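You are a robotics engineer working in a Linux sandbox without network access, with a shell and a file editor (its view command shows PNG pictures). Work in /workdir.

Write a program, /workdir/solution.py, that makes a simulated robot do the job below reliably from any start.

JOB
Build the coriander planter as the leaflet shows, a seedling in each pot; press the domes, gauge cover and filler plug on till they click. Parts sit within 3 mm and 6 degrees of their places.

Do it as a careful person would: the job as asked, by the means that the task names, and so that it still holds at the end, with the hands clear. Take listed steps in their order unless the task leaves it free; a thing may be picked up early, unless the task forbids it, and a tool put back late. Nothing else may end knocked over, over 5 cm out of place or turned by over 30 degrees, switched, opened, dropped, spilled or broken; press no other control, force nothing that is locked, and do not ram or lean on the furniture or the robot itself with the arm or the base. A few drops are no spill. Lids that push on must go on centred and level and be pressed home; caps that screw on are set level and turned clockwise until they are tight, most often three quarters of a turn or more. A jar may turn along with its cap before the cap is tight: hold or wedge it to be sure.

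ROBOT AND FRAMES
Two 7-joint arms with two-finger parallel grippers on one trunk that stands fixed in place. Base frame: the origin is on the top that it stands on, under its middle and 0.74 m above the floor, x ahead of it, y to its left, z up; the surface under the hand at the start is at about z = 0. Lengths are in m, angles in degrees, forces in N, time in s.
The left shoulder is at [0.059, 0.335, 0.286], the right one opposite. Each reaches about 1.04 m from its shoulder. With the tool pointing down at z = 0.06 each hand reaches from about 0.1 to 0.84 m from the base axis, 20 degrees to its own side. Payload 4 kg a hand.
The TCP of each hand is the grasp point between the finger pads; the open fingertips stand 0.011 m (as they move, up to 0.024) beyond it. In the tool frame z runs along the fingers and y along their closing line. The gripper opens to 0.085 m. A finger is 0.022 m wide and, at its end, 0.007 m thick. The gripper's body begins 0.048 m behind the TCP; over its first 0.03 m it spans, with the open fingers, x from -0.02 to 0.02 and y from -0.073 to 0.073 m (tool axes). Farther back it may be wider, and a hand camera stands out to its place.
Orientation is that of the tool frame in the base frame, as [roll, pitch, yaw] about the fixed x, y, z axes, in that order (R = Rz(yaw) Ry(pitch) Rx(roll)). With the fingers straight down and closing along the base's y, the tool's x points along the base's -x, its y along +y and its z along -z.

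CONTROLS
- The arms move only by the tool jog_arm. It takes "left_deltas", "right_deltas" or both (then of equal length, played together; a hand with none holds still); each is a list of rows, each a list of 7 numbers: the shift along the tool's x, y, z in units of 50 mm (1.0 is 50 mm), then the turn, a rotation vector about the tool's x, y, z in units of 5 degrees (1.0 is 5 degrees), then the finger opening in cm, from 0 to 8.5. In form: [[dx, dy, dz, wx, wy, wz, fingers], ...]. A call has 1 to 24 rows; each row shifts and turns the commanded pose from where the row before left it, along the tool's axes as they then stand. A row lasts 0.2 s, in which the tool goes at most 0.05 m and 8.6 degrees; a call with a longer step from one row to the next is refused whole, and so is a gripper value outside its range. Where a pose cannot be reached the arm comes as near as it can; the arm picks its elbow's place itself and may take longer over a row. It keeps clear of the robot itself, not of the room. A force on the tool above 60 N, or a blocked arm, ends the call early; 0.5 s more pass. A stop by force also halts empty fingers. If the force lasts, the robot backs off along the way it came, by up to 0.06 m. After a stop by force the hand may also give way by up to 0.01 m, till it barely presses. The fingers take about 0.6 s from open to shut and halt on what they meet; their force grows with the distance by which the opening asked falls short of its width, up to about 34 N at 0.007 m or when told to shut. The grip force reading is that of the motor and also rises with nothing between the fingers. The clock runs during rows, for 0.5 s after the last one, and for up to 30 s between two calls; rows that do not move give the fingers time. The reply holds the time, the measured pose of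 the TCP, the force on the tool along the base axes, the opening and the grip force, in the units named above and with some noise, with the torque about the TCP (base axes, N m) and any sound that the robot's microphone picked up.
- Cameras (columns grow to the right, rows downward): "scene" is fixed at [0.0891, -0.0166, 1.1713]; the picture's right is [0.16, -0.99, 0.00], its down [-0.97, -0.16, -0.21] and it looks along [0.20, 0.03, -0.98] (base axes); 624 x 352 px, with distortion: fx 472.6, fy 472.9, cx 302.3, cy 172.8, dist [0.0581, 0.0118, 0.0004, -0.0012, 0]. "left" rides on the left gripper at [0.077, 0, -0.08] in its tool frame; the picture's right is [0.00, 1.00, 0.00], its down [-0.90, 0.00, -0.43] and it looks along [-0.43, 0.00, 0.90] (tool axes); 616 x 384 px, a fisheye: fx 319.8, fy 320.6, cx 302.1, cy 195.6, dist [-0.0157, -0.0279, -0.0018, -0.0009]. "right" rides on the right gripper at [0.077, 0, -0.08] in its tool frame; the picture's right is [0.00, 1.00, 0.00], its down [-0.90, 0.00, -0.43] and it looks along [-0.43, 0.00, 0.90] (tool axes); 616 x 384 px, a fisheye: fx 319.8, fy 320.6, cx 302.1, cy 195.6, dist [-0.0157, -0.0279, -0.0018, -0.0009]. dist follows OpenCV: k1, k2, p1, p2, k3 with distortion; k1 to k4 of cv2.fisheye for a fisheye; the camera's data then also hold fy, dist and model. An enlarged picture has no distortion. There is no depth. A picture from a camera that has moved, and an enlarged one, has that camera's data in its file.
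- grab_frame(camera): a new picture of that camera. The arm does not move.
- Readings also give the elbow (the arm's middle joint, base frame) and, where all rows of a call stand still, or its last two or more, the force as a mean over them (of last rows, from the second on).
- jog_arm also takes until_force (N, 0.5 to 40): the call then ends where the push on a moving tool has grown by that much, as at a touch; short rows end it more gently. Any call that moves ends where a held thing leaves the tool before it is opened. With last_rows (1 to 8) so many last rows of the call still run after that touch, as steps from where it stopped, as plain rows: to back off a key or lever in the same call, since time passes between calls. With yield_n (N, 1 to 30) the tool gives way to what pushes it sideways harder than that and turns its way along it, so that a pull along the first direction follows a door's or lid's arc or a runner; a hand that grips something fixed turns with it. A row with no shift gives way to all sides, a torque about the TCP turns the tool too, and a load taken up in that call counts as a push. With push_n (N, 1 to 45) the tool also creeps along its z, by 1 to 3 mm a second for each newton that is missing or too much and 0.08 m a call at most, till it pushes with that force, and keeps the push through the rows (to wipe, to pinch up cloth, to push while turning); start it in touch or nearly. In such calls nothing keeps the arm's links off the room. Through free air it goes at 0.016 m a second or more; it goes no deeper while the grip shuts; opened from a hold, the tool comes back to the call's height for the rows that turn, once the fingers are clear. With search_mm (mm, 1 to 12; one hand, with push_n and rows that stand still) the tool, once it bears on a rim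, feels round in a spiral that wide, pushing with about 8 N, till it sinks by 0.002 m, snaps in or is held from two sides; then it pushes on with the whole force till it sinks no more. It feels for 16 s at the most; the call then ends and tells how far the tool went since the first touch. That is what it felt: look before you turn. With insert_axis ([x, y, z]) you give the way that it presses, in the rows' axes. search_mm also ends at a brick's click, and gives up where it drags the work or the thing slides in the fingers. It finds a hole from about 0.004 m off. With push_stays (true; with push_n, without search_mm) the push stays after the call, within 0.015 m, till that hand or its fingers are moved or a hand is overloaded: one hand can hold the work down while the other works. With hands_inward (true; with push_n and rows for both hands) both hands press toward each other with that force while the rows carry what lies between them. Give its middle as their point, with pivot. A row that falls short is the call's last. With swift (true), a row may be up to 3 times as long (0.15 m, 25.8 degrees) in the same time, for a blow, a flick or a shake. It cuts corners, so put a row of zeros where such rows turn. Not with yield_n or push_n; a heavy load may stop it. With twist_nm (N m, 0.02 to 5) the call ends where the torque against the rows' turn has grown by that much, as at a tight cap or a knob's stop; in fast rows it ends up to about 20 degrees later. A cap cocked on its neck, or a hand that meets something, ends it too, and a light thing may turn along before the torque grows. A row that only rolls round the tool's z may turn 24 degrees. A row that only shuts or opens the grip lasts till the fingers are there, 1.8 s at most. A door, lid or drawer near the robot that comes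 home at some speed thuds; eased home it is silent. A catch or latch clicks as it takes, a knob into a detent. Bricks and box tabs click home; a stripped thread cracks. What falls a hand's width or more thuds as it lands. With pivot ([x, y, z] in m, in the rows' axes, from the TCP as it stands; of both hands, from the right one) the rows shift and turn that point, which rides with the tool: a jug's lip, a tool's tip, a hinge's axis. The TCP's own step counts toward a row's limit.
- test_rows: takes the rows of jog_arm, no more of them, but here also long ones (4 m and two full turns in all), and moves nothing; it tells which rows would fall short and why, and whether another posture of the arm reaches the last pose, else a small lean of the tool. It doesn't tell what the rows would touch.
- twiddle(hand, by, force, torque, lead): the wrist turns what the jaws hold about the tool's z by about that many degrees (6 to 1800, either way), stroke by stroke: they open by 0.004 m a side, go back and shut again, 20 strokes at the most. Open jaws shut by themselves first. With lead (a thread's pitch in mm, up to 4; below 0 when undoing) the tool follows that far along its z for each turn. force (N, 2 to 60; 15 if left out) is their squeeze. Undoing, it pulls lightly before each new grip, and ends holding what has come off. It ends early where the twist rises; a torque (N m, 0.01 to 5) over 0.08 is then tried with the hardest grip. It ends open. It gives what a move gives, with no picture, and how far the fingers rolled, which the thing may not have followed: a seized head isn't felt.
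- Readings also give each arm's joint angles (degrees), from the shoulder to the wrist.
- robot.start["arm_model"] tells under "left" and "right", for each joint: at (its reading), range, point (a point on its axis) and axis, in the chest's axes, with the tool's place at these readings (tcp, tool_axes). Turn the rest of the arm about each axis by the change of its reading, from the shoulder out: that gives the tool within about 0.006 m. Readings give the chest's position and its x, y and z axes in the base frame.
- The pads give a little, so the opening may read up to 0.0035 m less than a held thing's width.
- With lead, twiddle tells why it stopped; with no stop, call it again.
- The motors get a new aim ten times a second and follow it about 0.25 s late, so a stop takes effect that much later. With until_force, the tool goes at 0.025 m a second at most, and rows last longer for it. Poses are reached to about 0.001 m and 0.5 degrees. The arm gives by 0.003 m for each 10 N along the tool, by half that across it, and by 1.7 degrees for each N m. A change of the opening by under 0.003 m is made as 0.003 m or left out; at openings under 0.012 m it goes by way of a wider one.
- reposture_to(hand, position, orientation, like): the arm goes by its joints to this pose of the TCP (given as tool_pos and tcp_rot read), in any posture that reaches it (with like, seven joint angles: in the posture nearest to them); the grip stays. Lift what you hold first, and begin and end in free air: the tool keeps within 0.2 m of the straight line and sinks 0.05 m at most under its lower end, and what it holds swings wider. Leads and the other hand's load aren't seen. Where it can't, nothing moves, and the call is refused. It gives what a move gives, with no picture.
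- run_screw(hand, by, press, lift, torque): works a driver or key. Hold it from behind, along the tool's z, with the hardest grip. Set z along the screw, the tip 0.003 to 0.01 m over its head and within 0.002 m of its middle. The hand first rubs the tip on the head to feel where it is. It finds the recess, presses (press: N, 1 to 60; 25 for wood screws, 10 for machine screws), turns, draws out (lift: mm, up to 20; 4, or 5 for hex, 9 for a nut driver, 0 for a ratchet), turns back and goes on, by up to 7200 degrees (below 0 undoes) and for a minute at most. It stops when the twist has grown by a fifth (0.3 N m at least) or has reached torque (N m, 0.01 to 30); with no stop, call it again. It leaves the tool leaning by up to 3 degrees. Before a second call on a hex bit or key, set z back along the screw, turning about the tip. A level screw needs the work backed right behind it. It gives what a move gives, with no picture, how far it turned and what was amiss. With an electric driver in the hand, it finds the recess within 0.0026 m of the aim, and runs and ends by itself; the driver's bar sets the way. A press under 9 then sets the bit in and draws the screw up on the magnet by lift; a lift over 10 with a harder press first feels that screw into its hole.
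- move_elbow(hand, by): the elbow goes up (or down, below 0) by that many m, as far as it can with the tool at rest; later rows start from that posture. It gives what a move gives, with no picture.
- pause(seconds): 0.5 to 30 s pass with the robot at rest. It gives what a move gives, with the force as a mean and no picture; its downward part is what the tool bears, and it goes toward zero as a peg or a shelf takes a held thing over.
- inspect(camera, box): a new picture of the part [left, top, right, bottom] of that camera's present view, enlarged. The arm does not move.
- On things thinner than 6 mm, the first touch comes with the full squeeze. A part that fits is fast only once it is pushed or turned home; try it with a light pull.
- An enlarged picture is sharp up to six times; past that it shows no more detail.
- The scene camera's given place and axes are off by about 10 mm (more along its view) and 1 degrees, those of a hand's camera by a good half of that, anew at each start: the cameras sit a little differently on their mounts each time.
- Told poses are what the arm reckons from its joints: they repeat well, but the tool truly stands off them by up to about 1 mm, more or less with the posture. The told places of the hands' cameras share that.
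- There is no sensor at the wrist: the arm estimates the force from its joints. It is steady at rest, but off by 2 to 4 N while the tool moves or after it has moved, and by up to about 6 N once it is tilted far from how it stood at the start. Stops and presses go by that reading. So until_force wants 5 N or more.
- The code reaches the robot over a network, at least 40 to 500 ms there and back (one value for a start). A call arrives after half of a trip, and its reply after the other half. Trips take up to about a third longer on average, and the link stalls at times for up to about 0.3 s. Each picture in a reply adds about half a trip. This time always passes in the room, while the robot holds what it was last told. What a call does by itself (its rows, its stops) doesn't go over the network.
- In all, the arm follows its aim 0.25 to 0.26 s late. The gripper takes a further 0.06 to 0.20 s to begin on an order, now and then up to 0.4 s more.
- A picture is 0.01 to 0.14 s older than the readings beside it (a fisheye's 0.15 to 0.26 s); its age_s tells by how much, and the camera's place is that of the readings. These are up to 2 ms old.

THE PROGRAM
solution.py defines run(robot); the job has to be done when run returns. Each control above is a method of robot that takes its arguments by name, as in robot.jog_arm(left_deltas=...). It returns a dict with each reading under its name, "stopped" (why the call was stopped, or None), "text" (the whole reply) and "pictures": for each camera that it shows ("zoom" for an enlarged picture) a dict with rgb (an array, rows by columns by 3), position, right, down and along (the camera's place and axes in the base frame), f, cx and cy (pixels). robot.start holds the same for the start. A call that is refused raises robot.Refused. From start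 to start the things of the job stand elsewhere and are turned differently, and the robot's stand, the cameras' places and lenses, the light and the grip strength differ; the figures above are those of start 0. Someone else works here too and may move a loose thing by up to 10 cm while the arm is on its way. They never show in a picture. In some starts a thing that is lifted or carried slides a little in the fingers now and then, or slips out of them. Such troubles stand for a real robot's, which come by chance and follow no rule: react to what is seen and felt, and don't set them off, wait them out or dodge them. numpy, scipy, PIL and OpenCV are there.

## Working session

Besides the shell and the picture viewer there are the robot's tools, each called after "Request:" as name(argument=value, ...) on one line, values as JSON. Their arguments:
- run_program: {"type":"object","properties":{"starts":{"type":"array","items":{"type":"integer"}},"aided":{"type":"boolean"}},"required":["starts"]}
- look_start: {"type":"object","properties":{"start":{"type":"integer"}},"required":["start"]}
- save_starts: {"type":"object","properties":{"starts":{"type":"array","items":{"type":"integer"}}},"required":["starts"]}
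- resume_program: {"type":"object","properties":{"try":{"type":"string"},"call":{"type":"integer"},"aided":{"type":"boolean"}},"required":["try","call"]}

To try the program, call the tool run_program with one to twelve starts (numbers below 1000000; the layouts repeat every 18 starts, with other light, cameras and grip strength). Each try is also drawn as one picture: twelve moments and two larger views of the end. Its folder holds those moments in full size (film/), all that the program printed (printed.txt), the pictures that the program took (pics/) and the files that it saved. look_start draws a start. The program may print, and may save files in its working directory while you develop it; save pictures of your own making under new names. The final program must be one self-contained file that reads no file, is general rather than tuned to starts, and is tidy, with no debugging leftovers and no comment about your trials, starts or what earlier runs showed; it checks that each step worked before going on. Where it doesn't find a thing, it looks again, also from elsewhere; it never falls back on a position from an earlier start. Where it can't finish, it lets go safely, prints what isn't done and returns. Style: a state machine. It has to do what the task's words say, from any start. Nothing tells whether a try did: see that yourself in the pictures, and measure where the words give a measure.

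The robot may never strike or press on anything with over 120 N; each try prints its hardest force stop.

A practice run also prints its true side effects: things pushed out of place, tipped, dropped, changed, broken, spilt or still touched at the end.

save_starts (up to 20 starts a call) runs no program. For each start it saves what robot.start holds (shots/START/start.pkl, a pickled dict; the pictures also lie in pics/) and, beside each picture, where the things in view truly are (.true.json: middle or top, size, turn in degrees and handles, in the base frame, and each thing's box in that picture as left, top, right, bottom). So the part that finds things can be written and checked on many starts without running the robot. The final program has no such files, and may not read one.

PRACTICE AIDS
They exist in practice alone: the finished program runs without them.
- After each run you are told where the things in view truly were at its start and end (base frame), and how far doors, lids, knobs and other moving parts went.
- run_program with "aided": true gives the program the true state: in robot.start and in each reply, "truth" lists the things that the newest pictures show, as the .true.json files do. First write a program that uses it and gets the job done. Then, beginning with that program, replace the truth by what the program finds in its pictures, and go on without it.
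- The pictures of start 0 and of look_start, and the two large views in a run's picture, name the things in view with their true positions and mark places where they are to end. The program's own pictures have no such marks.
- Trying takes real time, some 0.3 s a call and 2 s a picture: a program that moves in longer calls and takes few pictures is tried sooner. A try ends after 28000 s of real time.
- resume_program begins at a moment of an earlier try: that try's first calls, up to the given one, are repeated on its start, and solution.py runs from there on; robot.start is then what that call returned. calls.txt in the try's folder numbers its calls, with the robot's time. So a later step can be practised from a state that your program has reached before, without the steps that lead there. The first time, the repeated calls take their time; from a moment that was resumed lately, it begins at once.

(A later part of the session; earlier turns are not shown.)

```bash
cd /workdir && ls && wc -l src/*.py && cat src/a_geom.py src/b_kin.py
```

```text
S.py
S_old1.py
build.py
cal1.py
cal5.pkl
crop.py
dims.py
ed.py
explore1.py
fake.py
kin0.py
ld.py
lg.sh
lib0.py
m1.py
m2.py
m3.py
m4.py
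mont.py
off.py
ov.py
pics
plan_test.py
room.py
runs
scenes
shots
solution.py
src
src_old1
start0
t1.py
t10.py
t11.py
t12.py
t13.py
t14.py
t2.py
t3.py
t4.py
t5.py
t6.py
t7.py
t8.py
t9.py
tmp
x_debug.py
x_survey.py
  110 src/a_geom.py
   92 src/b_kin.py
  117 src/c_shapes.py
  198 src/d_kinds.py
  276 src/e_vision.py
  131 src/e_x_find.py
  327 src/f_arm.py
  119 src/g_grasp.py
  335 src/h_job.py
 1705 total
"""Builds the coriander planter of the leaflet with two arms and their hand cameras."""
from dataclasses import dataclass
from enum import Enum
from functools import lru_cache

import cv2
import numpy as np
from scipy.spatial.transform import Rotation

HANDS = ("left", "right")
EX, EY, UP = np.eye(3)
MM = 0.001


class Setback(Exception):
    """A step did not go as planned."""


# ---------------------------------------------------------------- geometry

def unit(v):
    v = np.asarray(v, float)
    return v / np.maximum(np.linalg.norm(v, axis=-1, keepdims=True), 1e-12)


def turn(axis, degrees):
    """Rotation matrices about one axis, for one angle or an array of them."""
    x, y, z = axis
    k = np.array([[0, -z, y], [z, 0, -x], [-y, x, 0]])
    a = np.radians(degrees)[..., None, None]
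    return np.eye(3) + np.sin(a) * k + (1 - np.cos(a)) * (k @ k)


def from_rotvec(w):
    return Rotation.from_rotvec(w).as_matrix()


def to_rotvec(R):
    return Rotation.from_matrix(R).as_rotvec()


def angle_between(a, b):
    return float(np.degrees(np.arccos(np.clip(unit(a) @ unit(b), -1, 1))))


def heading(degrees):
    a = np.radians(degrees)
    return np.stack([np.cos(a), np.sin(a), 0 * a], -1)


def heading_of(v):
    return float(np.degrees(np.arctan2(v[1], v[0])))


def righting(a, b):
    """The least rotation that takes one direction to another."""
    return from_rotvec(unit(np.cross(a, b)) * np.radians(angle_between(a, b)))


def frame_about(axis):
    """A rotation whose third column is the axis."""
    x = unit(np.cross(EY if abs(axis[1]) < 0.9 else EX, axis))
    return np.stack([x, np.cross(axis, x), axis], 1)


def tool_down(yaw):
    """Fingers straight down; the camera, which rides on the tool's +x, looks toward the heading."""
    return turn(UP, yaw) @ np.diag([-1.0, 1.0, -1.0])


@dataclass
class Pose:
    p: np.ndarray
    R: np.ndarray

    def __matmul__(self, other):
        return Pose(self.p + self.R @ other.p, self.R @ other.R)

    def inverse(self):
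        return Pose(-self.R.T @ self.p, self.R.T)

    def apply(self, points):
        return np.asarray(points, float) @ self.R.T + self.p

    def local(self, points):
        return (np.asarray(points, float) - self.p) @ self.R

    def shifted(self, by):
        return Pose(self.p + by, self.R)

    def nudged(self, step):
        """Moved by a shift and a rotation vector, both in its own axes."""
        return self @ Pose(np.asarray(step[:3], float), from_rotvec(step[3:6]))

    @property
    def axis(self):
        return self.R[:, 2]


def apart(a, b):
    """The distance and the angle in degrees between two poses."""
    return np.linalg.norm(a.p - b.p), np.degrees(np.arccos(np.clip(((a.R * b.R).sum() - 1) / 2, -1, 1)))


def between(a, b, step, degrees):
    """Poses from a (left out) to b on a straight line, no farther apart than step and degrees."""
    w = to_rotvec(a.R.T @ b.R)
    n = int(max(1, np.ceil(np.linalg.norm(b.p - a.p) / step), np.ceil(np.degrees(np.linalg.norm(w)) / degrees)))
    return [Pose(a.p + (b.p - a.p) * i / n, a.R @ from_rotvec(w * i / n)) for i in range(1, n + 1)]


# ---------------------------------------------------------------- kinematics

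def zyz(R):
    """Both sets of z-y-z angles of a stack of rotations, in degrees: shape (..., 2, 3)."""
    a = np.degrees(np.arctan2(R[..., 1, 2], R[..., 0, 2]))
    b = np.degrees(np.arccos(np.clip(R[..., 2, 2], -1, 1)))
    c = np.degrees(np.arctan2(R[..., 2, 1], -R[..., 2, 0]))
    return np.stack([np.stack([a, b, c], -1), np.stack([a + 180, -b, c + 180], -1)], -2)


class Chain:
    """One arm's joints, from the model that the robot tells."""

    def __init__(self, start, hand):
        model = start["arm_model"][hand]
        chest = Pose(np.array(start["chest position"]), np.array(start["chest axes"]).T)
        self.limits = np.array(model["range"])
        self.axes = unit(np.array(model["axis"]) @ chest.R.T)
        self.points = chest.apply(model["point"])
        self.tool = chest @ Pose(np.array(model["tcp"]), Rotation.from_matrix(np.array(model["tool_axes"]).T).as_matrix())
        p, R, axes, points = self.forward(-np.array(model["at"]))
        self.tool, self.axes, self.points = Pose(p, R), axes, points
        self.signs = np.sign(axes[:, 1] + axes[:, 2])
        self.shoulder = np.array([*points[0, :2], points[1, 2]])
        self.upper, self.fore, self.hand = np.diff([points[1, 2], points[3, 2], points[5, 2], p[2]])

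    def forward(self, q):
        """TCP, tool axes, joint axes and joint points for one posture or a stack of them."""
        q = np.asarray(q, float)
        R = np.broadcast_to(np.eye(3), q.shape[:-1] + (3, 3))
        t = np.zeros(q.shape[:-1] + (3,))
        axes, points = [], []
        for i, (axis, point) in enumerate(zip(self.axes, self.points)):
            axes.append(R @ axis)
            points.append(R @ point + t)
            R = R @ turn(axis, q[..., i])
            t = points[-1] - R @ point
        return R @ self.tool.p + t, R @ self.tool.R, np.stack(axes, -2), np.stack(points, -2)

    def pose(self, q):
        return Pose(*self.forward(q)[:2])

    def margin(self, q):
        """Degrees left to the nearest joint limit or to a straight elbow; the elbow's bend is foreseen well and may come closer."""
        left = np.minimum(q - self.limits[:, 0], self.limits[:, 1] - q) * (1, 1, 1, 3, 1, 1, 1)
        return np.minimum(left.min(-1), q[..., 3] - 10)

    def settle(self, q, p, R, rounds=3):
        """The nearest postures that reach the poses, as the arm itself would take them, and how far they miss."""
        q = np.array(q, float)
        for _ in range(rounds):
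            at, axes_at, axes, points = self.forward(q)
            D = R @ np.swapaxes(axes_at, -1, -2)
            w = 0.5 * np.stack([D[..., 2, 1] - D[..., 1, 2], D[..., 0, 2] - D[..., 2, 0], D[..., 1, 0] - D[..., 0, 1]], -1)
            miss = np.concatenate([p - at, w], -1)
            J = np.concatenate([np.cross(axes, at[..., None, :] - points), axes], -1)
            step = J @ np.linalg.solve(np.swapaxes(J, -1, -2) @ J + 1e-5 * np.eye(6), miss[..., None])
            q += np.clip(np.degrees(step[..., 0]), -25, 25)
        return q, np.linalg.norm(miss * [1, 1, 1, 0.2, 0.2, 0.2], axis=-1)

    def follow(self, q, poses):
        """Postures along a line of poses from one posture or a stack, and whether each follows it smoothly."""
        q = np.array(q, float)
        path, good = [], np.ones(q.shape[:-1], bool)
        for pose in poses:
            new, miss = self.settle(q, pose.p, pose.R)
            good &= (miss < 0.001) & (np.abs(new - q).max(-1) < 22)
            path.append(new)
            q = new
        return np.stack(path, -2), good

    def postures(self, p, R, swivels=np.arange(-90, 91, 15.0)):
        """Rough postures for a stack of poses, shape (poses, choices, 7); NaN where out of reach."""
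        line = p - self.hand * R[..., 2] - self.shoulder
        d = np.linalg.norm(line, axis=-1)[:, None, None]
        n = unit(line)[:, None]
        along = (self.upper ** 2 - self.fore ** 2 + d ** 2) / (2 * d)
        off = np.sqrt(np.maximum(self.upper ** 2 - along ** 2, 1e-9))
        up = unit(UP - n * n[..., 2:] + 1e-6)
        s = np.radians(swivels)[:, None]
        upper = unit(along * n + off * (np.cos(s) * up + np.sin(s) * np.cross(n, up)))
        fore = unit(line[:, None] - self.upper * upper)
        hinge = unit(np.cross(upper, fore))
        q = np.zeros((len(p), len(swivels), 2, 2, 7))
        q[..., :3] = zyz(np.stack([np.cross(hinge, upper), hinge, upper], -1))[:, :, :, None]
        q[..., 3] = np.degrees(np.arccos(np.clip((upper * fore).sum(-1), -1, 1)))[:, :, None, None]
        q[..., 4:] = zyz(np.stack([np.cross(hinge, fore), hinge, fore], -2) @ (R @ self.tool.R.T)[:, None])[:, :, None]
        q = (q * self.signs + 180) % 360 - 180
        q[np.abs(along[:, 0, 0]) >= self.upper] = np.nan
        return q.reshape(len(p), -1, 7)
```

```bash
cd /workdir && cat src/c_shapes.py src/d_kinds.py
```

```text
# ---------------------------------------------------------------- solids

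@dataclass
class Solid:
    """A box (radius 0) or a cylinder about its z (no half sizes in x and y)."""
    pose: Pose
    half: np.ndarray
    radius: float = 0.0

    def moved(self, pose):
        return Solid(pose @ self.pose, self.half, self.radius)

    def grown(self, by):
        return Solid(self.pose, self.half + by * (UP if self.radius else np.ones(3)), self.radius and self.radius + by)

    def distance(self, points):
        q = np.abs(self.pose.local(points)) - self.half
        across = np.hypot(*np.maximum(q[:, :2], 0).T) + np.minimum(q[:, :2].max(1), 0) - self.radius
        return np.hypot(np.maximum(across, 0), np.maximum(q[:, 2], 0)) + np.minimum(np.maximum(across, q[:, 2]), 0)

    def hides(self, points, eye):
        """Which of the points it hides from the eye."""
        a = self.pose.local(points)
        d = self.pose.local(eye) - a + 1e-12
        bound = np.sign(d) * (self.half + self.radius * (EX + EY))
        enter, leave = ((-bound - a) / d).max(1), ((bound - a) / d).min(1)
        if self.radius:
            dd, ad, aa = ((u[:, :2] * v[:, :2]).sum(1) for u, v in ((d, d), (a, d), (a, a)))
            root = np.sqrt(np.maximum(ad ** 2 - dd * (aa - self.radius ** 2), 0))
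            enter, leave = np.maximum(enter, (-ad - root) / dd), np.minimum(leave, (-ad + root) / dd)
        return np.minimum(leave, 1) > np.maximum(enter, 0)


def box(x, y, z):
    """A box from its three spans in mm."""
    spans = np.array([x, y, z]) * MM
    return Solid(Pose(spans.mean(1), np.eye(3)), np.abs(np.diff(spans)[:, 0]) / 2)


def rod(a, b, radius):
    a, b = np.asarray(a, float), np.asarray(b, float)
    return Solid(Pose((a + b) / 2, frame_about(unit(b - a))), UP * np.linalg.norm(b - a) / 2, radius)


def peg(x, y, z, radius):
    """An upright cylinder, in mm."""
    return rod(np.array([x, y, z[0]]) * MM, np.array([x, y, z[1]]) * MM, radius * MM)


def clearance(solids, balls, limit=0.05):
    """Least room between the solids and each stack of balls (x, y, z, radius), up to the limit."""
    flat = balls.reshape(-1, 4)
    centres, radii = np.ascontiguousarray(flat[:, :3]), flat[:, 3]
    squares, room = (centres ** 2).sum(1), np.full(len(flat), limit)
    for solid in solids:
        p, reach = solid.pose.p, np.linalg.norm(solid.half) + solid.radius + limit
        near = np.flatnonzero(squares - 2 * (centres @ p) + p @ p < (reach + radii) ** 2)
        if len(near):
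            room[near] = np.minimum(room[near], solid.distance(centres[near]) - radii[near])
    return room.reshape(balls.shape[:-1]).min(-1)


def hidden(solids, points, eye):
    return np.any([np.zeros(len(points), bool)] + [solid.hides(points, eye) for solid in solids], 0)


def carried(balls, p, R):
    """Balls given in a frame, for one pose of that frame or a stack."""
    centres = balls[:, :3] @ np.swapaxes(R, -1, -2) + p[..., None, :]
    return np.concatenate([centres, np.broadcast_to(balls[:, 3:], centres.shape[:-1] + (1,))], -1)


def filled(solid, most=0.02):
    """Balls that fill a solid; flat ones are filled with balls no farther apart than the given spacing."""
    size = solid.half + solid.radius * (EX + EY)
    r = size.min()
    if solid.radius > r:
        centres = [(solid.radius - r) * heading(a) for a in range(0, 360, 30)]
    else:
        counts = np.ceil(2 * (size - r) / max(1.5 * r, most)).astype(int) + 1
        centres = np.stack(np.meshgrid(*[np.linspace(r - s, s - r, n) for s, n in zip(size, counts)]), -1).reshape(-1, 3)
    return np.c_[solid.pose.apply(centres), np.full(len(centres), r)]


# ---------------------------------------------------------------- the hand

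def fingertip(gap):
    """How far the fingertips stand beyond the TCP."""
    return np.sqrt(0.0575 ** 2 - (gap / 2 - 0.0055) ** 2) - 0.033


def finger_solids(gap):
    g, tip = gap / MM / 2, fingertip(gap) / MM
    low = (58 + g / 7, -61 - g * g / 75)
    links = [((g + 3.75, tip - 3.75), (g + 3.75, tip - 34), 3.75, 11), ((g + 8, tip - 13), (g + 8, tip - 40), 6, 11),
             ((g + 7, tip - 44), (g + 25.5, tip - 48.5), 6.5, 14), ((g + 25.5, tip - 48.5), low, 6.5, 14),
             ((13, -75), (g + 7, tip - 44), 6.5, 19.5), (low, (31, -81), 7, 14)]
    solids = []
    for side in (1, -1):
        for a, b, thick, wide in links:
            a, b = (np.array([0, side * y, z]) * MM for y, z in (a, b))
            along = unit(b - a)
            half = np.array([wide * MM, thick * MM, np.linalg.norm(b - a) / 2 + thick * MM])
            solids.append(Solid(Pose((a + b) / 2, np.stack([EX, np.cross(along, EX), along], 1)), half))
    return solids + [box((-20, 20), (-24, 24), (-78, -48))]


PALM = np.array([(0, -20, -88, 24), (0, 20, -88, 24), (-16, 0, -88, 22), (16, 0, -88, 22), (0, 0, -118, 42), (0, 0, -150, 42),
                 (0, 0, -185, 42), (-38, 0, -94, 22), (-38, 0, -110, 22), (81, 0, -98, 24), (55, 0, -115, 20),
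                 (56, -24, -151, 27), (56, 0, -151, 27), (56, 24, -151, 27)]) * MM


def hand_balls(gap):
    corners = [(x, side * (gap / 2 + y), fingertip(gap), 0) for x in (-0.011, 0.011) for y in (0, 0.0075) for side in (1, -1)]
    return np.vstack([filled(solid, 0.008 if solid.half[1] < 0.005 else 0.016) for solid in finger_solids(gap)] + [corners, PALM])


# ---------------------------------------------------------------- the things of the job

def circle(x, y, z, radius, count=72):
    """Points of a level circle, from mm."""
    return (np.array([x, y, z]) + radius * heading(np.arange(count) * 360 / count)) * MM


def corners(solid):
    return solid.pose.apply(np.stack(np.meshgrid(*[(-h, h) for h in solid.half]), -1).reshape(-1, 3))


@dataclass
class Piece:
    """A convex piece whose outline shows in pictures; or an opening, of which one side or both show."""
    points: np.ndarray
    colour: str = ""
    opening: bool = False
    side: int = 0


@dataclass(eq=False)
class Kind:
    """A shape in its own frame: the origin is the middle of its foot and z is its axis."""
    name: str
    pieces: list
    solids: list
    opaque: list
    skin: np.ndarray = None

    def __post_init__(self):
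        self.round = self.skin is not None
        self.height = max(piece.points[:, 2].max() for piece in self.pieces)
        self.balls = np.vstack([filled(solid) for solid in self.solids])


def lathed(name, profiles, openings=(), clear=(), extra=()):
    """A round part, from the (height, radius) profile in mm of each of its coloured pieces."""
    pieces = [Piece(np.vstack([circle(0, 0, h, r) for h, r in profile]), colour) for colour, profile in profiles]
    pieces += [Piece(circle(0, 0, h, r), opening=True) for h, r in openings]
    solids = [peg(0, 0, (profile[0][0], profile[-1][0]), max(r for _, r in profile)) for _, profile in profiles]
    opaque = [peg(0, 0, (h0 + 0.3, h1 - 0.3), min(r0, r1) - 0.3) for i, (_, profile) in enumerate(profiles) if i not in clear
              for (h0, r0), (h1, r1) in zip(profile, profile[1:])]
    skin = [circle(0, 0, h, r, 24) for _, profile in profiles for a, b in zip(profile, profile[1:])
            for h, r in np.linspace(a, b, int(b[0] - a[0]) // 6 + 2)]
    return Kind(name, pieces, solids + list(extra), opaque + [solid.grown(-0.004) for solid in extra], np.vstack(skin))


WICK = lathed("wick", [("orange", [(0, 5), (1, 6), (35, 6), (36, 5)])])
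FLOAT = lathed("float", [("white", [(0, 6), (2, 7.5), (75, 7.5)]), ("red", [(75, 7.5), (107, 7.5), (110, 5.5)])])
PLUG = lathed("filler plug", [("green", [(0, 9), (1, 9.7), (10, 9.7)]), ("green", [(10, 14.7), (21.4, 14.7), (24.3, 12.8)])])
COVER = lathed("gauge cover", [("milky", [(0, 15), (46, 14.6)]), ("blue", [(46, 14.5), (49, 14.5), (52, 12.4)])], clear=[0])
POT = lathed("pot", [("black", [(0, 17.9), (36, 21.8)]), ("black", [(36, 28), (39.2, 28)]),
                     ("black", [(39.2, 23.35), (49.5, 23.35), (51, 22.3)])], openings=[(51, 20.3)])
SEEDLING = lathed("seedling", [("brown", [(0, 12), (3, 13.5), (45, 17.7), (57, 17.2)])], extra=[peg(0, 0, (66, 95), 19)])
DOME = lathed("dome", [("milky", [(0, 28.2), (4, 28.2)]), ("milky", [(4, 26.9), (67, 26.1), (73.7, 24.2), (77, 16.5)])], clear=[0, 1])

# The angle of a lying part's axis from the vertical, and the height of its middle.
LYING = {WICK: (90, 6 * MM), FLOAT: (90, 7.5 * MM), PLUG: (90, 14.5 * MM), COVER: (90, 14.3 * MM),
         POT: (77, 23 * MM), SEEDLING: (84, 15.7 * MM), DOME: (90.5, 26 * MM)}
FLAT_TOPPED = (POT, DOME, COVER, PLUG)
STATIONS = (-126, -60, 6, 72)
GAUGE, FILLER = (136, 24), (136, -24)


def make_deck():
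    plate, handle, collar = box((-170, 170), (-55, 55), (8, 12)), box((-40, 40), (40, 50), (12, 32)), peg(*GAUGE, (12, 22), 11.5)
    pieces = [Piece(corners(box((-170, 170), (-55, 55), (10.4, 12))), "white"), Piece(corners(handle.grown(-0.0006)), "white")]
    for x, y, r in [(u, 0, 22.65) for u in STATIONS] + [(*FILLER, 10.2)]:
        pieces += [Piece(circle(x, y, z, r), "white", True, side) for z, side in ((12, 1), (10.4, -1))]
    pieces.append(Piece(circle(*GAUGE, 21.8, 8.75), opening=True))
    return Kind("deck", pieces, [plate, handle, collar, box((-164, 164), (-49, 49), (0, 8))], [handle.grown(-0.001)])


def make_tank():
    def rim(x, y, z):
        return np.vstack([circle(i * (x - 6), j * (y - 6), z, 6, 24) for i in (1, -1) for j in (1, -1)])

    walls = [box((-170, 170), (50 * s, 55 * s), (0, 70)) for s in (1, -1)] + [box((165 * s, 170 * s), (-55, 55), (0, 70)) for s in (1, -1)]
    pieces = [Piece(np.vstack([rim(169.3, 54.3, 0), rim(169.7, 54.7, 66.7)]), "teal")]
    pieces += [Piece(circle(u, 0, 17, r), "white", opening) for u in STATIONS for r, opening in ((7.4, True), (10, False))]
    solids = walls + [box((-165, 165), (-50, 50), (0, 6))] + [peg(u, 0, (6, 17), 10) for u in STATIONS]
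    return Kind("tank", pieces, solids, [wall.grown(-0.0015).moved(Pose(-0.0035 * UP, np.eye(3))) for wall in walls])


DECK, TANK = make_deck(), make_tank()
SLAB = box((-170, 170), (-420, 420), (0, 12))
BOARD = Kind("board", [Piece(corners(SLAB), "grey")], [SLAB], [])


@dataclass(eq=False)
class Thing:
    """A kind at a pose, and how well the pictures bore it out."""
    kind: Kind
    pose: Pose
    belief: float = 0.0

    @property
    def middle(self):
        return self.pose.apply(UP * self.kind.height / 2)

    def solids(self):
        return [solid.moved(self.pose) for solid in self.kind.solids]

    def points(self):
        return self.pose.apply(np.vstack([piece.points[::3] for piece in self.kind.pieces]))


# ---------------------------------------------------------------- the leaflet

@dataclass(eq=False)
class Seat:
    """A part's place on its host (mm); how far above it the fit begins, and the part is free to move sideways."""
    kind: Kind
    host: "Seat" = None
    place: tuple = (0, 0, 0)
    entry: float = 0
    free: float = 0
    clicks: bool = False
    part: Thing = None

    def pose(self, above=0):
        return self.host.part.pose @ Pose((np.array(self.place) + above * UP) * MM, np.eye(3))


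def leaflet_seats():
    """The seats in the order of the leaflet's steps."""
    tank = Seat(TANK)
    wicks = [Seat(WICK, tank, (u, 0, 6), 11, 11) for u in STATIONS]
    deck = Seat(DECK, tank, (0, 0, 62), 8, 8)
    fittings = [Seat(FLOAT, deck, (*GAUGE, -56), 78, 78), Seat(PLUG, deck, (*FILLER, 2), 10, 10, True),
                Seat(COVER, deck, (*GAUGE, 12), 10, 42, True)]
    pots = [Seat(POT, deck, (u, 0, -24), 36, 36) for u in STATIONS]
    seedlings = [Seat(SEEDLING, pot, (0, 0, 4), 47, 47) for pot in pots]
    domes = [Seat(DOME, pot, (0, 0, 39.2), 12, 60, True) for pot in pots]
    return [tank, *wicks, deck, *fittings, *pots, *seedlings, *domes]


# ---------------------------------------------------------------- the workplace

TABLE = box((-2000, 2000), (-2000, 2000), (-100, 0))
POST = [peg(0, 0, (0, 80), 46), box((-117, 68), (-32, 32), (70, 112)), rod((-0.015, 0, 0.11), (-0.165, 0.01, 0.72), 0.025)]
UNSEEN = [box((0, 2000), (-2000, 2000), (0, 130)), box((620, 2000), (-2000, 2000), (0, 280)),
          box((680, 2000), (-2000, 2000), (0, 2000)), box((-2000, 2000), (-2000, -585), (0, 2000))]

# These stand in the board's frame.
WALLS = [box((370, 2000), (-2000, 2000), (0, 2000)), box((-2000, 2000), (-2000, -600), (0, 2000))]
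LEAFLET = [box((0, 25), (-220, 220), (0, 315)).moved(Pose(0.188 * EX, turn(EY, 29.5))), box((185, 372), (-220, 220), (0, 3))]
HOLDERS = [peg(x, -325, (12, 24), 10.5) for x in (-125, -44, 38, 119)] + [peg(-90, -385, (12, 32), 12.5)]
TABLE_TOP = (-0.4, -0.59), (0.36, 0.58)


class Scene:
    """What is known to be on the table."""

    def __init__(self):
        self.board, self.seats, self.loose = None, leaflet_seats(), []

    def fitted(self):
        return [seat.part for seat in self.seats if seat.part]

    def carrier(self):
        """The part of the planter that takes the next ones: the tank, and later the deck."""
        return [part for part in self.fitted() if not part.kind.round][-1]

    def wanted(self, kind):
        return sum(seat.kind is kind and seat.part is None for seat in self.seats)

    def move_planter(self, by):
        for part in self.fitted():
            part.pose = by @ part.pose

    def on_board(self, solids):
        return [solid.moved(self.board.pose) for solid in solids]

    def floor(self):
        return [TABLE] + self.on_board([SLAB]) if self.board else []

    def standing(self, without=(), holders=True):
        """The solids of all that stands on the table."""
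        if self.board is None:
            return UNSEEN + POST
        things = [thing for thing in self.fitted() + self.loose if thing not in without]
        return POST + self.on_board(WALLS + LEAFLET + HOLDERS * holders) + [solid for thing in things for solid in thing.solids()]

    def solids(self, without=()):
        return self.floor() + self.standing(without)

    def ground(self, points):
        """The height of what a part would rest on at each of the points."""
        z = np.zeros(points.shape[:-1])
        for thing in [self.board] + self.fitted() + self.loose:
            if not thing.kind.round:
                local = thing.pose.local(points)
                inside = (np.abs(local[..., :2]) < thing.kind.pieces[0].points.max(0)[:2]).all(-1)
                z[inside] = thing.pose.p[2] + (0.006 if thing.kind is TANK else 0.012)
        return z
```

```bash
cd /workdir && cat src/e_vision.py src/e_x_find.py
```

```text
# ---------------------------------------------------------------- seeing

# For each colour: weights of log red, green and blue, scaled so that a clear edge against the surroundings makes a step of 1.
CUES = {"orange": (2.5, -2, -0.5), "red": (1.5, -1.5, 0), "green": (-1.2, 2.4, -1.2), "blue": (0, -2.4, 2.4), "teal": (-2, 1, 1),
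        "brown": (2.5, -3, -0.5), "black": (-0.7, -0.7, -0.7), "white": (0.8, 0.8, 0.8), "milky": (1, -2, 7), "grey": (5, -8, 3), "": (0, 0, 0)}


def camera_pose(picture):
    axes = np.stack([picture["right"], picture["down"], picture["along"]], 1)
    return Pose(np.array(picture["position"], float), Rotation.from_matrix(axes).as_matrix())


def sample(image, uv):
    return cv2.remap(image, np.ascontiguousarray(uv, np.float32), None, cv2.INTER_LINEAR)


class View:
    """An enlarged picture of a hand's camera, with the solids that stood in its way."""

    def __init__(self, picture, arm, blockers):
        self.arm, self.blockers = arm, blockers
        self.told, self.f = camera_pose(picture), picture["f"]
        self.centre = np.array([picture["cx"], picture["cy"]], np.float32)
        self.image = cv2.GaussianBlur(picture["rgb"].astype(np.float32), (0, 0), 0.8) + 10
        self.size = np.array(self.image.shape[1::-1])

    @property
    def camera(self):
        return self.told.nudged(self.arm.correction)

    def pixels(self, local):
        return local[..., :2] * (self.f / np.maximum(local[..., 2:], 0.01)) + self.centre

    def project(self, points):
        return self.pixels(self.camera.local(points))

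    def frames(self, points, border=0):
        uv = self.project(points)
        return ((uv > border) & (uv < self.size - 1 - border)).all(-1)

    def normals(self, points, tangents):
        along = unit(self.project(points + tangents * MM) - self.project(points))
        return np.stack([along[:, 1], -along[:, 0]], 1)

    def free_ground(self, solids, height=0.035, step=8):
        """A mask of where the picture shows the level plane at that height."""
        camera = self.camera
        uv = np.stack(np.meshgrid(*[(np.arange(n // step) + 0.5) * step for n in self.size]), -1)
        rays = np.dstack([(uv - self.centre) / self.f, np.ones(uv.shape[:2])]) @ camera.R.T
        ground = camera.p + rays * ((height - camera.p[2]) / np.minimum(rays[..., 2:], -0.05))
        free = ~hidden(self.blockers + solids, ground.reshape(-1, 3), camera.p).reshape(uv.shape[:2])
        return cv2.resize(np.float32(free), tuple(self.size))

    def cue(self, colour, blur):
        return cv2.GaussianBlur(np.log(self.image) @ np.float32(CUES[colour]), (0, 0), blur)

    def stands_out(self, colour, free, layers, reach):
        """Which points of a grid lie, in any of its layers, within reach of a small patch of the colour."""
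        scale = self.f / self.camera.p[2]
        patches = cv2.morphologyEx(self.cue(colour, 0.003 * scale), cv2.MORPH_TOPHAT, np.ones((int(0.08 * scale),) * 2))
        patches = cv2.dilate(patches * free, np.ones((int(2 * reach * scale),) * 2))
        return np.max([sample(patches, self.project(layer)) for layer in layers], 0) > 0.6

    def slopes(self, colour, blur, free):
        """Where the colour's cue falls off, each edge as a vector no longer than 1; and where the view is free."""
        slope = np.dstack(np.gradient(self.cue(colour, blur))[::-1]) * np.float32(-2.5 * blur)
        slope /= np.sqrt((slope ** 2).sum(-1, keepdims=True) + 0.3)
        return np.dstack([slope * free[..., None], free])


def outline(kind, eye, count):
    """About so many points of the outline that an eye sees, their tangents and their pieces' numbers, in the kind's frame.

    Points with more of the same colour beside them get the number -1."""
    view = frame_about(unit(UP * kind.height / 2 - eye))

    def flat(points):
        seen = (points - eye) @ view
        return 1000 * seen[:, :2] / np.maximum(seen[:, 2:], 0.01)

    loops = []
    for piece in kind.pieces:
        order = cv2.convexHull(np.float32(flat(piece.points)), returnPoints=False)[:, 0]
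        loops.append(piece.points[np.append(order, order[0])[::-1 if piece.opening else 1]])
    runs = [np.append(0, np.cumsum(np.linalg.norm(np.diff(loop, axis=0), axis=1))) for loop in loops]
    spacing = sum(run[-1] for run in runs) / count
    found = []
    for i, (piece, loop, run) in enumerate(zip(kind.pieces, loops, runs)):
        n = int(max(run[-1] / spacing, count / 20, 4))
        at = (np.arange(n) + 0.5) * run[-1] / n
        j = np.searchsorted(run, at) - 1
        tangents = unit(loop[j + 1] - loop[j])
        points = loop[j] + tangents * (at - run[j])[:, None]
        number = np.full(n, i)
        for other, border in zip(kind.pieces, loops):
            if kind.round and other is not piece and other.colour == piece.colour != "":
                beside, border = flat(points + unit(np.cross(tangents, points - eye)) * MM), flat(border)
                a, b = np.diff(border, axis=0), beside[:, None] - border[:-1]
                number[(a[:, 0] * b[..., 1] > a[:, 1] * b[..., 0]).all(1)] = -1
        keep = piece.side * (np.cross(tangents, UP) * (eye - points)).sum(1) >= 0
        found.append((points[keep], tangents[keep], number[keep]))
    points, tangents, pieces = map(np.concatenate, zip(*found))
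    keep = ~hidden(kind.opaque, points, eye)
    return points[keep], tangents[keep], pieces[keep]


@dataclass
class Edges:
    """The edges that a view shows near a thing's outline."""
    view: View
    points: np.ndarray
    normals: np.ndarray
    found: np.ndarray
    offset: np.ndarray
    strength: np.ndarray
    colour: np.ndarray
    pieces: np.ndarray
    scale: float


def find_edges(view, thing, window, solids, count=120):
    """Looks across the thing's outline, this far to both sides, for the clearest edge."""
    eye = view.camera.p
    points, tangents, pieces = outline(thing.kind, thing.pose.local(eye), count)
    placed = thing.pose.apply(points)
    scale = view.f / np.linalg.norm(thing.middle - eye)
    reach = max(window * scale, 3.0)
    keep = view.frames(placed, reach / 2 + 3) & ~hidden(view.blockers + solids, placed + 1.5 * MM * unit(eye - placed), eye)
    if keep.sum() < 8:
        return None
    uv, normals = view.project(placed[keep]), view.normals(placed[keep], tangents[keep] @ thing.pose.R.T)
    step = max(reach / 14, 0.5)
    across = np.arange(-int(reach / step) - 2, int(reach / step) + 3) * step
    lines = uv[:, None] + across[:, None] * normals[:, None]
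    aside = normals[:, None, ::-1] * (1, -1) * np.clip(0.0007 * scale, 1.2, 2.5)
    values = np.mean([sample(view.image, np.clip(lines + k * aside, 0, view.size - 1)) for k in range(-2, 3)], 0)
    drop = (values[:, :-4] - values[:, 4:]) / values.mean(1, keepdims=True)
    cues = np.array([CUES[piece.colour] for piece in thing.kind.pieces] + [CUES[""]])[pieces[keep]]
    signed = (drop * cues[:, None]).sum(-1)
    plain = np.linalg.norm(drop, axis=-1)
    across = across[2:-2]
    merit = plain * (1 + np.tanh(4 * signed) * 0.6) * np.exp(-0.5 * (across / reach) ** 2)
    rows, best = np.arange(len(uv)), np.clip(merit.argmax(1), 1, len(across) - 2)
    a, b, c = (plain[rows, best + k] for k in (-1, 0, 1))
    offset = across[best] + step * np.clip(0.5 * (a - c) / np.minimum(a - 2 * b + c, -1e-6), -1, 1)
    colour = np.where(cues.any(1), signed[rows, best], np.nan)
    return Edges(view, points[keep], normals, uv + offset[:, None] * normals, offset, b, colour, pieces[keep], scale)


@dataclass
class Guess:
    """A thing's pose, with how far it may be off: three shifts (mm) and three turns (degrees) along a frame's axes."""
    thing: Thing
    frame: Pose
    spread: tuple

    def moved(self, step):
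        return self.frame.nudged(step) @ self.frame.inverse() @ self.thing.pose


def refine(guesses, views, windows, solids=(), calibrating=None):
    """Moves the guesses onto the edges in the views, through ever narrower windows (mm); may also correct an arm's camera."""
    spread = np.array([guess.spread for guess in guesses] + [(8, 8, 8, 1, 1, 1)] * bool(calibrating)) * np.repeat([MM, np.pi / 180], 3)
    free, x = np.flatnonzero(spread), np.zeros(spread.shape)
    if calibrating:
        x[-1] = calibrating.correction

    def misses(x):
        poses = [guess.moved(step) for guess, step in zip(guesses, x)]
        cameras = {view: view.told.nudged(x[-1]) for view in views} if calibrating else fixed
        return np.concatenate([((e.view.pixels(cameras[e.view].local(poses[i].apply(e.points))) - e.found) * e.normals).sum(1) for i, e in seen])

    fixed = {view: view.camera for view in views}
    for window in windows:
        seen = [(i, find_edges(view, Thing(guess.thing.kind, guess.moved(x[i])), window * MM, list(solids)))
                for i, guess in enumerate(guesses) for view in views]
        seen = [(i, e) for i, e in seen if e]
        if not seen:
            break
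        width = np.concatenate([np.full(len(e.offset), max(window * MM * e.scale / 5, 0.6)) for _, e in seen])
        trust = np.concatenate([np.minimum(e.strength / 0.08, 1) ** 2 for _, e in seen]) / width ** 2 / 8
        miss = misses(x)
        J = np.stack([misses(x + 1e-5 * (np.arange(x.size) == k).reshape(x.shape)) - miss for k in free], 1) / 1e-5
        prior, change = 1 / spread.flat[free] ** 2, np.zeros(len(free))
        for soft in (4, 2, 1, 1, 1):
            weight = trust / (1 + ((miss + J @ change) / (width * soft)) ** 2) ** 2
            change = -np.linalg.solve((J.T * weight) @ J + np.diag(prior), (J.T * weight) @ miss + prior * x.flat[free])
        x.flat[free] += change
        if calibrating:
            calibrating.correction = x[-1].copy()
    return [Thing(guess.thing.kind, guess.moved(step)) for guess, step in zip(guesses, x)]


def support(thing, views, solids=()):
    """The share of the thing's outline that the views show, colour by colour, and how many views' worth of it lay open."""
    seen = [e for e in (find_edges(view, thing, 3 * MM, list(solids)) for view in views) if e]
    if not seen:
        return 0.0, 0.0
    hits = np.concatenate([(np.abs(e.offset) < max(0.7 * MM * e.scale, 1.2)) * np.clip(e.strength / 0.03 - 0.5, 0, 1)
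                           * np.where(np.isnan(e.colour), 1, np.clip(0.25 + e.colour * 4, 0, 1)) for e in seen])
    pieces = np.concatenate([e.pieces for e in seen])
    colours = np.array([piece.colour for piece in thing.kind.pieces])[pieces[pieces >= 0]]
    groups = [hits[pieces >= 0][colours == colour] for colour in set(colours)]
    weights = [min(len(group), 25 * len(seen)) for group in groups]
    return sum(w * group.mean() for w, group in zip(weights, groups)) / (sum(weights) + 2), len(hits) / 100


def search(kind, views, spots, step, groups, count):
    """For each group of bearings the likeliest poses of a kind over a grid of spots; views come with their masks of free ground."""
    bearings = sum(groups, [])
    colours = np.array([piece.colour for piece in kind.pieces] + [""])
    likely = np.full(spots.shape[:2], not kind.round)
    for view, free in views if kind.round else []:
        layers = [spots + UP * min(kind.height * 0.8, 0.09), spots + UP * 0.015]
        likely |= view.stands_out(colours[colours != ""][-1], free, layers, 0.026 if kind in (COVER, FLOAT) else 0.008)
    likely &= spots[..., 2] >= 0
    cells = np.argwhere(likely)
    tiles = cells // 20 @ (1000, 1)
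    total, seen = np.zeros((2, len(cells), len(bearings)), np.float32)
    for view, free in views:
        camera = view.camera
        slopes = {colour: view.slopes(colour, 0.55 * step * view.f / camera.p[2], free) for colour in set(colours) - {""}}
        shown = view.frames(spots[likely], -30)
        for tile in np.unique(tiles[shown]):
            chosen = np.flatnonzero(shown & (tiles == tile))
            places = spots[tuple(cells[chosen].T)]
            middle, local = places.mean(0), np.float32(camera.local(places))
            outlines = [rough_outline(posed(kind, middle + UP * height, R), camera.p) for R, height in bearings]
            points, tangents, pieces = map(np.concatenate, zip(*outlines))
            owners = np.repeat(np.eye(len(bearings), dtype=np.float32), [len(one[0]) for one in outlines], 0)
            for colour, image in slopes.items():
                own = colours[pieces] == colour
                if own.any():
                    normals = np.float32(view.normals(points[own], tangents[own]))
                    values = sample(image, view.pixels(local[:, None] + np.float32((points[own] - middle) @ camera.R)))
                    total[chosen] += (values[..., 0] * normals[:, 0] + values[..., 1] * normals[:, 1]) @ owners[own]
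                    seen[chosen] += values[..., 2] @ owners[own]
    found = []
    scores = np.split(total / (np.maximum(seen, 40) + 10), np.cumsum([len(group) for group in groups]), 1)
    for group, score in zip(groups, scores):
        best = np.zeros(likely.shape, np.float32)
        best[likely] = score.max(1)
        peaks = np.flatnonzero(((best >= cv2.dilate(best, np.ones((7, 7)))) & (best > 0.2))[likely])
        peaks = peaks[np.argsort(-best[likely][peaks])][:count]
        found += [posed(kind, spots[tuple(cells[i])] + UP * group[k][1], group[k][0]) for i, k in zip(peaks, score[peaks].argmax(1))]
    return found


def grid(low, high, step, ground):
    spots = np.stack(np.meshgrid(*[np.arange(a, b, step) for a, b in zip(low[:2], high[:2])], [0.0], indexing="ij"), -1)[:, :, 0]
    spots[..., 2] = ground(spots)
    return spots


def posed(kind, middle, R):
    return Thing(kind, Pose(middle - R[:, 2] * kind.height / 2, R))


@lru_cache(maxsize=None)
def stock_outline(kind, slope, remove, round_about):
    eye = turn(UP, round_about) @ turn(EY, slope) @ UP * 1.3 ** remove + UP * kind.height / 2
    return outline(kind, eye, 120 if not kind.round else 48 + 16 * (len(kind.pieces) - 1))


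def rough_outline(thing, eye):
    """The outline in the base frame, taken from a stock of outlines for similar views."""
    kind, pose = thing.kind, thing.pose
    x, y, z = pose.local(eye) - UP * kind.height / 2
    slope, about = np.degrees(np.arctan2(np.hypot(x, y), z)), np.degrees(np.arctan2(y, x))
    remove = round(np.log(np.sqrt(x * x + y * y + z * z)) / np.log(1.3))
    if kind.round:
        pose, about = Pose(pose.p, pose.R @ turn(UP, about)), 0
    points, tangents, pieces = stock_outline(kind, round(slope / 6) * 6, remove, round(about / 30) * 30)
    return pose.apply(points), tangents @ pose.R.T, pieces


# ---------------------------------------------------------------- finding things

LIKELY, SURE = 0.41, 0.62


def bearings_of(kind):
    """The ways in which a part may rest: standing, and lying."""
    pitch, height = LYING[kind]
    return [[(np.eye(3), kind.height / 2)] + [(turn(EY, 180), kind.height / 2)] * (kind in FLAT_TOPPED),
            [(turn(UP, a) @ turn(EY, pitch), height) for a in range(0, 180 if kind is WICK else 360, 15)]]


def is_lying(thing):
    return bool(abs(thing.pose.axis[2]) < 0.8)


def resting(thing, ground):
    """The part set down on the ground under it, as a guess."""
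    kind, axis = thing.kind, thing.pose.axis
    if not kind.round:
        return Guess(thing, thing.pose, (20, 20, 0.7, 0.2, 0.2, 5))
    if is_lying(thing):
        skin, spread = thing.pose.apply(kind.skin), (20, 20, 3, 0, 8, 30)
        over = (skin[:, 2] - ground(skin)).min() + (kind is not WICK) * MM
    else:
        thing, spread = posed(kind, thing.middle, np.eye(3) if axis[2] > 0 else turn(EY, 180)), (20, 20, 0.7, 0.3, 0.3, 0)
        over = thing.middle[2] - kind.height / 2 - ground(thing.middle[None])[0]
    thing = Thing(kind, thing.pose.shifted(-UP * over))
    return Guess(thing, Pose(thing.middle, turn(UP, heading_of(axis))), spread)


def fit_resting(thing, views, ground, solids):
    """The part fitted to the views, with the belief that they give."""
    views = [view for view in views if view.frames(thing.middle, -20)]
    solids = near(solids, thing.middle, 0.15)
    for windows in ((8, 5), (3, 2, 1.5)):
        thing, = refine([resting(thing, ground)], views, windows, solids)
    share, amount = support(thing, views, solids)
    usual = thing.pose.axis[2] > (0.8 if thing.kind is PLUG else -0.8)
    return Thing(thing.kind, thing.pose, share * min(1.0, 0.4 + amount) * (1.0 if usual else 0.85))


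def variants(guess):
    """The pose, and those that look much like it."""
    flip = turn(UP, 180) if is_lying(guess) else turn(EY, 180)
    others = [flip @ guess.pose.R] * (guess.kind in FLAT_TOPPED) + [np.eye(3)] * (guess.kind is PLUG and is_lying(guess))
    return [guess] + [posed(guess.kind, guess.middle, R) for R in others]


def near(solids, point, distance):
    return [solid for solid in solids if solid.distance(point[None])[0] < distance]


def overlap(thing, solids):
    """Whether the part would reach well into any of the solids."""
    core = thing.middle + (thing.pose.apply(thing.kind.skin) - thing.middle) * 0.5
    return clearance(solids, np.c_[core, np.zeros(len(core))]) < 0


def in_plain_view(thing, views, solids):
    points = thing.points()
    return any((view.frames(points, 5) & ~hidden(view.blockers + solids, points + 0.02 * unit(view.camera.p - points), view.camera.p)).mean() > 0.85
               for view in views)


def take_stock(scene, views, low, high):
    """Brings the list of loose parts up to date between two corners, from views of that area."""
    doubted = [part for part in scene.loose if part.kind.round and ((part.middle[:2] > low) & (part.middle[:2] < high)).all()
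               and in_plain_view(part, views, scene.standing([part]))]
    found = [fit_resting(one, views, scene.ground, scene.solids([part])) for part in doubted for one in variants(part)]
    scene.loose = [part for part in scene.loose if part not in doubted]
    solids, taken = scene.solids(), scene.standing(holders=False)
    masked = [(view, view.free_ground(taken)) for view in views]
    spots = grid(low, high, 0.005, scene.ground)
    spots[clearance(taken, np.dstack([spots + 0.014 * UP, np.full(spots.shape[:2], 0.005)])[:, :, None]) < 0, 2] = -1
    for kind in LYING:
        if scene.wanted(kind):
            guesses = search(kind, masked, spots, 0.005, bearings_of(kind), min(scene.wanted(kind), len(views)) + 2)
            found += [fit_resting(one, views, scene.ground, solids) for guess in guesses for one in variants(guess)]
    for part in sorted(found, key=lambda part: -part.belief):
        missing = sum(other.kind is part.kind for other in scene.loose) < scene.wanted(part.kind)
        barred = [bounds(scene.seats[0].part)] * (part.kind is not WICK)
        if part.belief > (LIKELY if missing else SURE) and not overlap(part, taken + barred):
            scene.loose.append(part)
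            taken = taken + part.solids()


def find_fixture(kind, views, middle, reach, height, solids=(), yaws=range(0, 360, 6)):
    """The board, the tank or the deck, roughly, from a search round a point."""
    masked = [(view, view.free_ground(list(solids))) for view in views]
    bearings = [(turn(UP, yaw), kind.height / 2) for yaw in yaws]
    found = search(kind, masked, grid(middle[:2] - reach, middle[:2] + reach, 0.01, lambda spots: height), 0.01, [bearings], 1)
    if not found:
        raise Setback(f"the {kind.name} is not in view")
    return found[0]


def level_guess(thing, spread=20):
    return Guess(thing, thing.pose, (spread, spread, 0.05, 0.03, 0.03, spread / 4))


def right_way_round(thing, views, solids=()):
    """The tank or the deck fitted to the views, as it is or end for end about its own middle or that of its stations."""
    ways = [Pose(np.zeros(3), np.eye(3))] + [Pose(2 * about * MM * EX, turn(UP, 180)) for about in (0, np.mean(STATIONS))]
    fits = [refine([level_guess(Thing(thing.kind, thing.pose @ way))], views, (20, 12, 7, 4, 2, 1.5), solids)[0] for way in ways]
    for fit in fits:
        fit.belief = support(fit, views, solids)[0]
    return max(fits, key=lambda fit: fit.belief)


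def calibrate(arm, views, fixtures):
    """Finds how the hand's camera sits, and the fixtures' poses with it."""
    for windows in ((20, 12, 7, 4, 2), (12, 7, 4, 2, 1.5), (4, 2, 1.5, 1.5)):
        fixtures = refine([level_guess(fixture) for fixture in fixtures], views, windows, calibrating=arm)
        fixtures = [right_way_round(fixture, views) for fixture in fixtures]
    return fixtures


def bounds(thing):
    """A box round the whole of a thing."""
    points = np.vstack([piece.points for piece in thing.kind.pieces])
    return box(*np.stack([points.min(0), points.max(0)], 1) / MM).moved(thing.pose)


def find_board(views, fixtures):
    """The board under the tank and the deck."""
    solids = [bounds(fixture).grown(0.012) for fixture in fixtures]
    board = find_fixture(BOARD, views, np.mean([fixture.middle for fixture in fixtures], 0), 0.11, 0, solids, range(-6, 7, 2))
    return refine([level_guess(board)], views, (15, 8, 4, 2), solids)[0]
```

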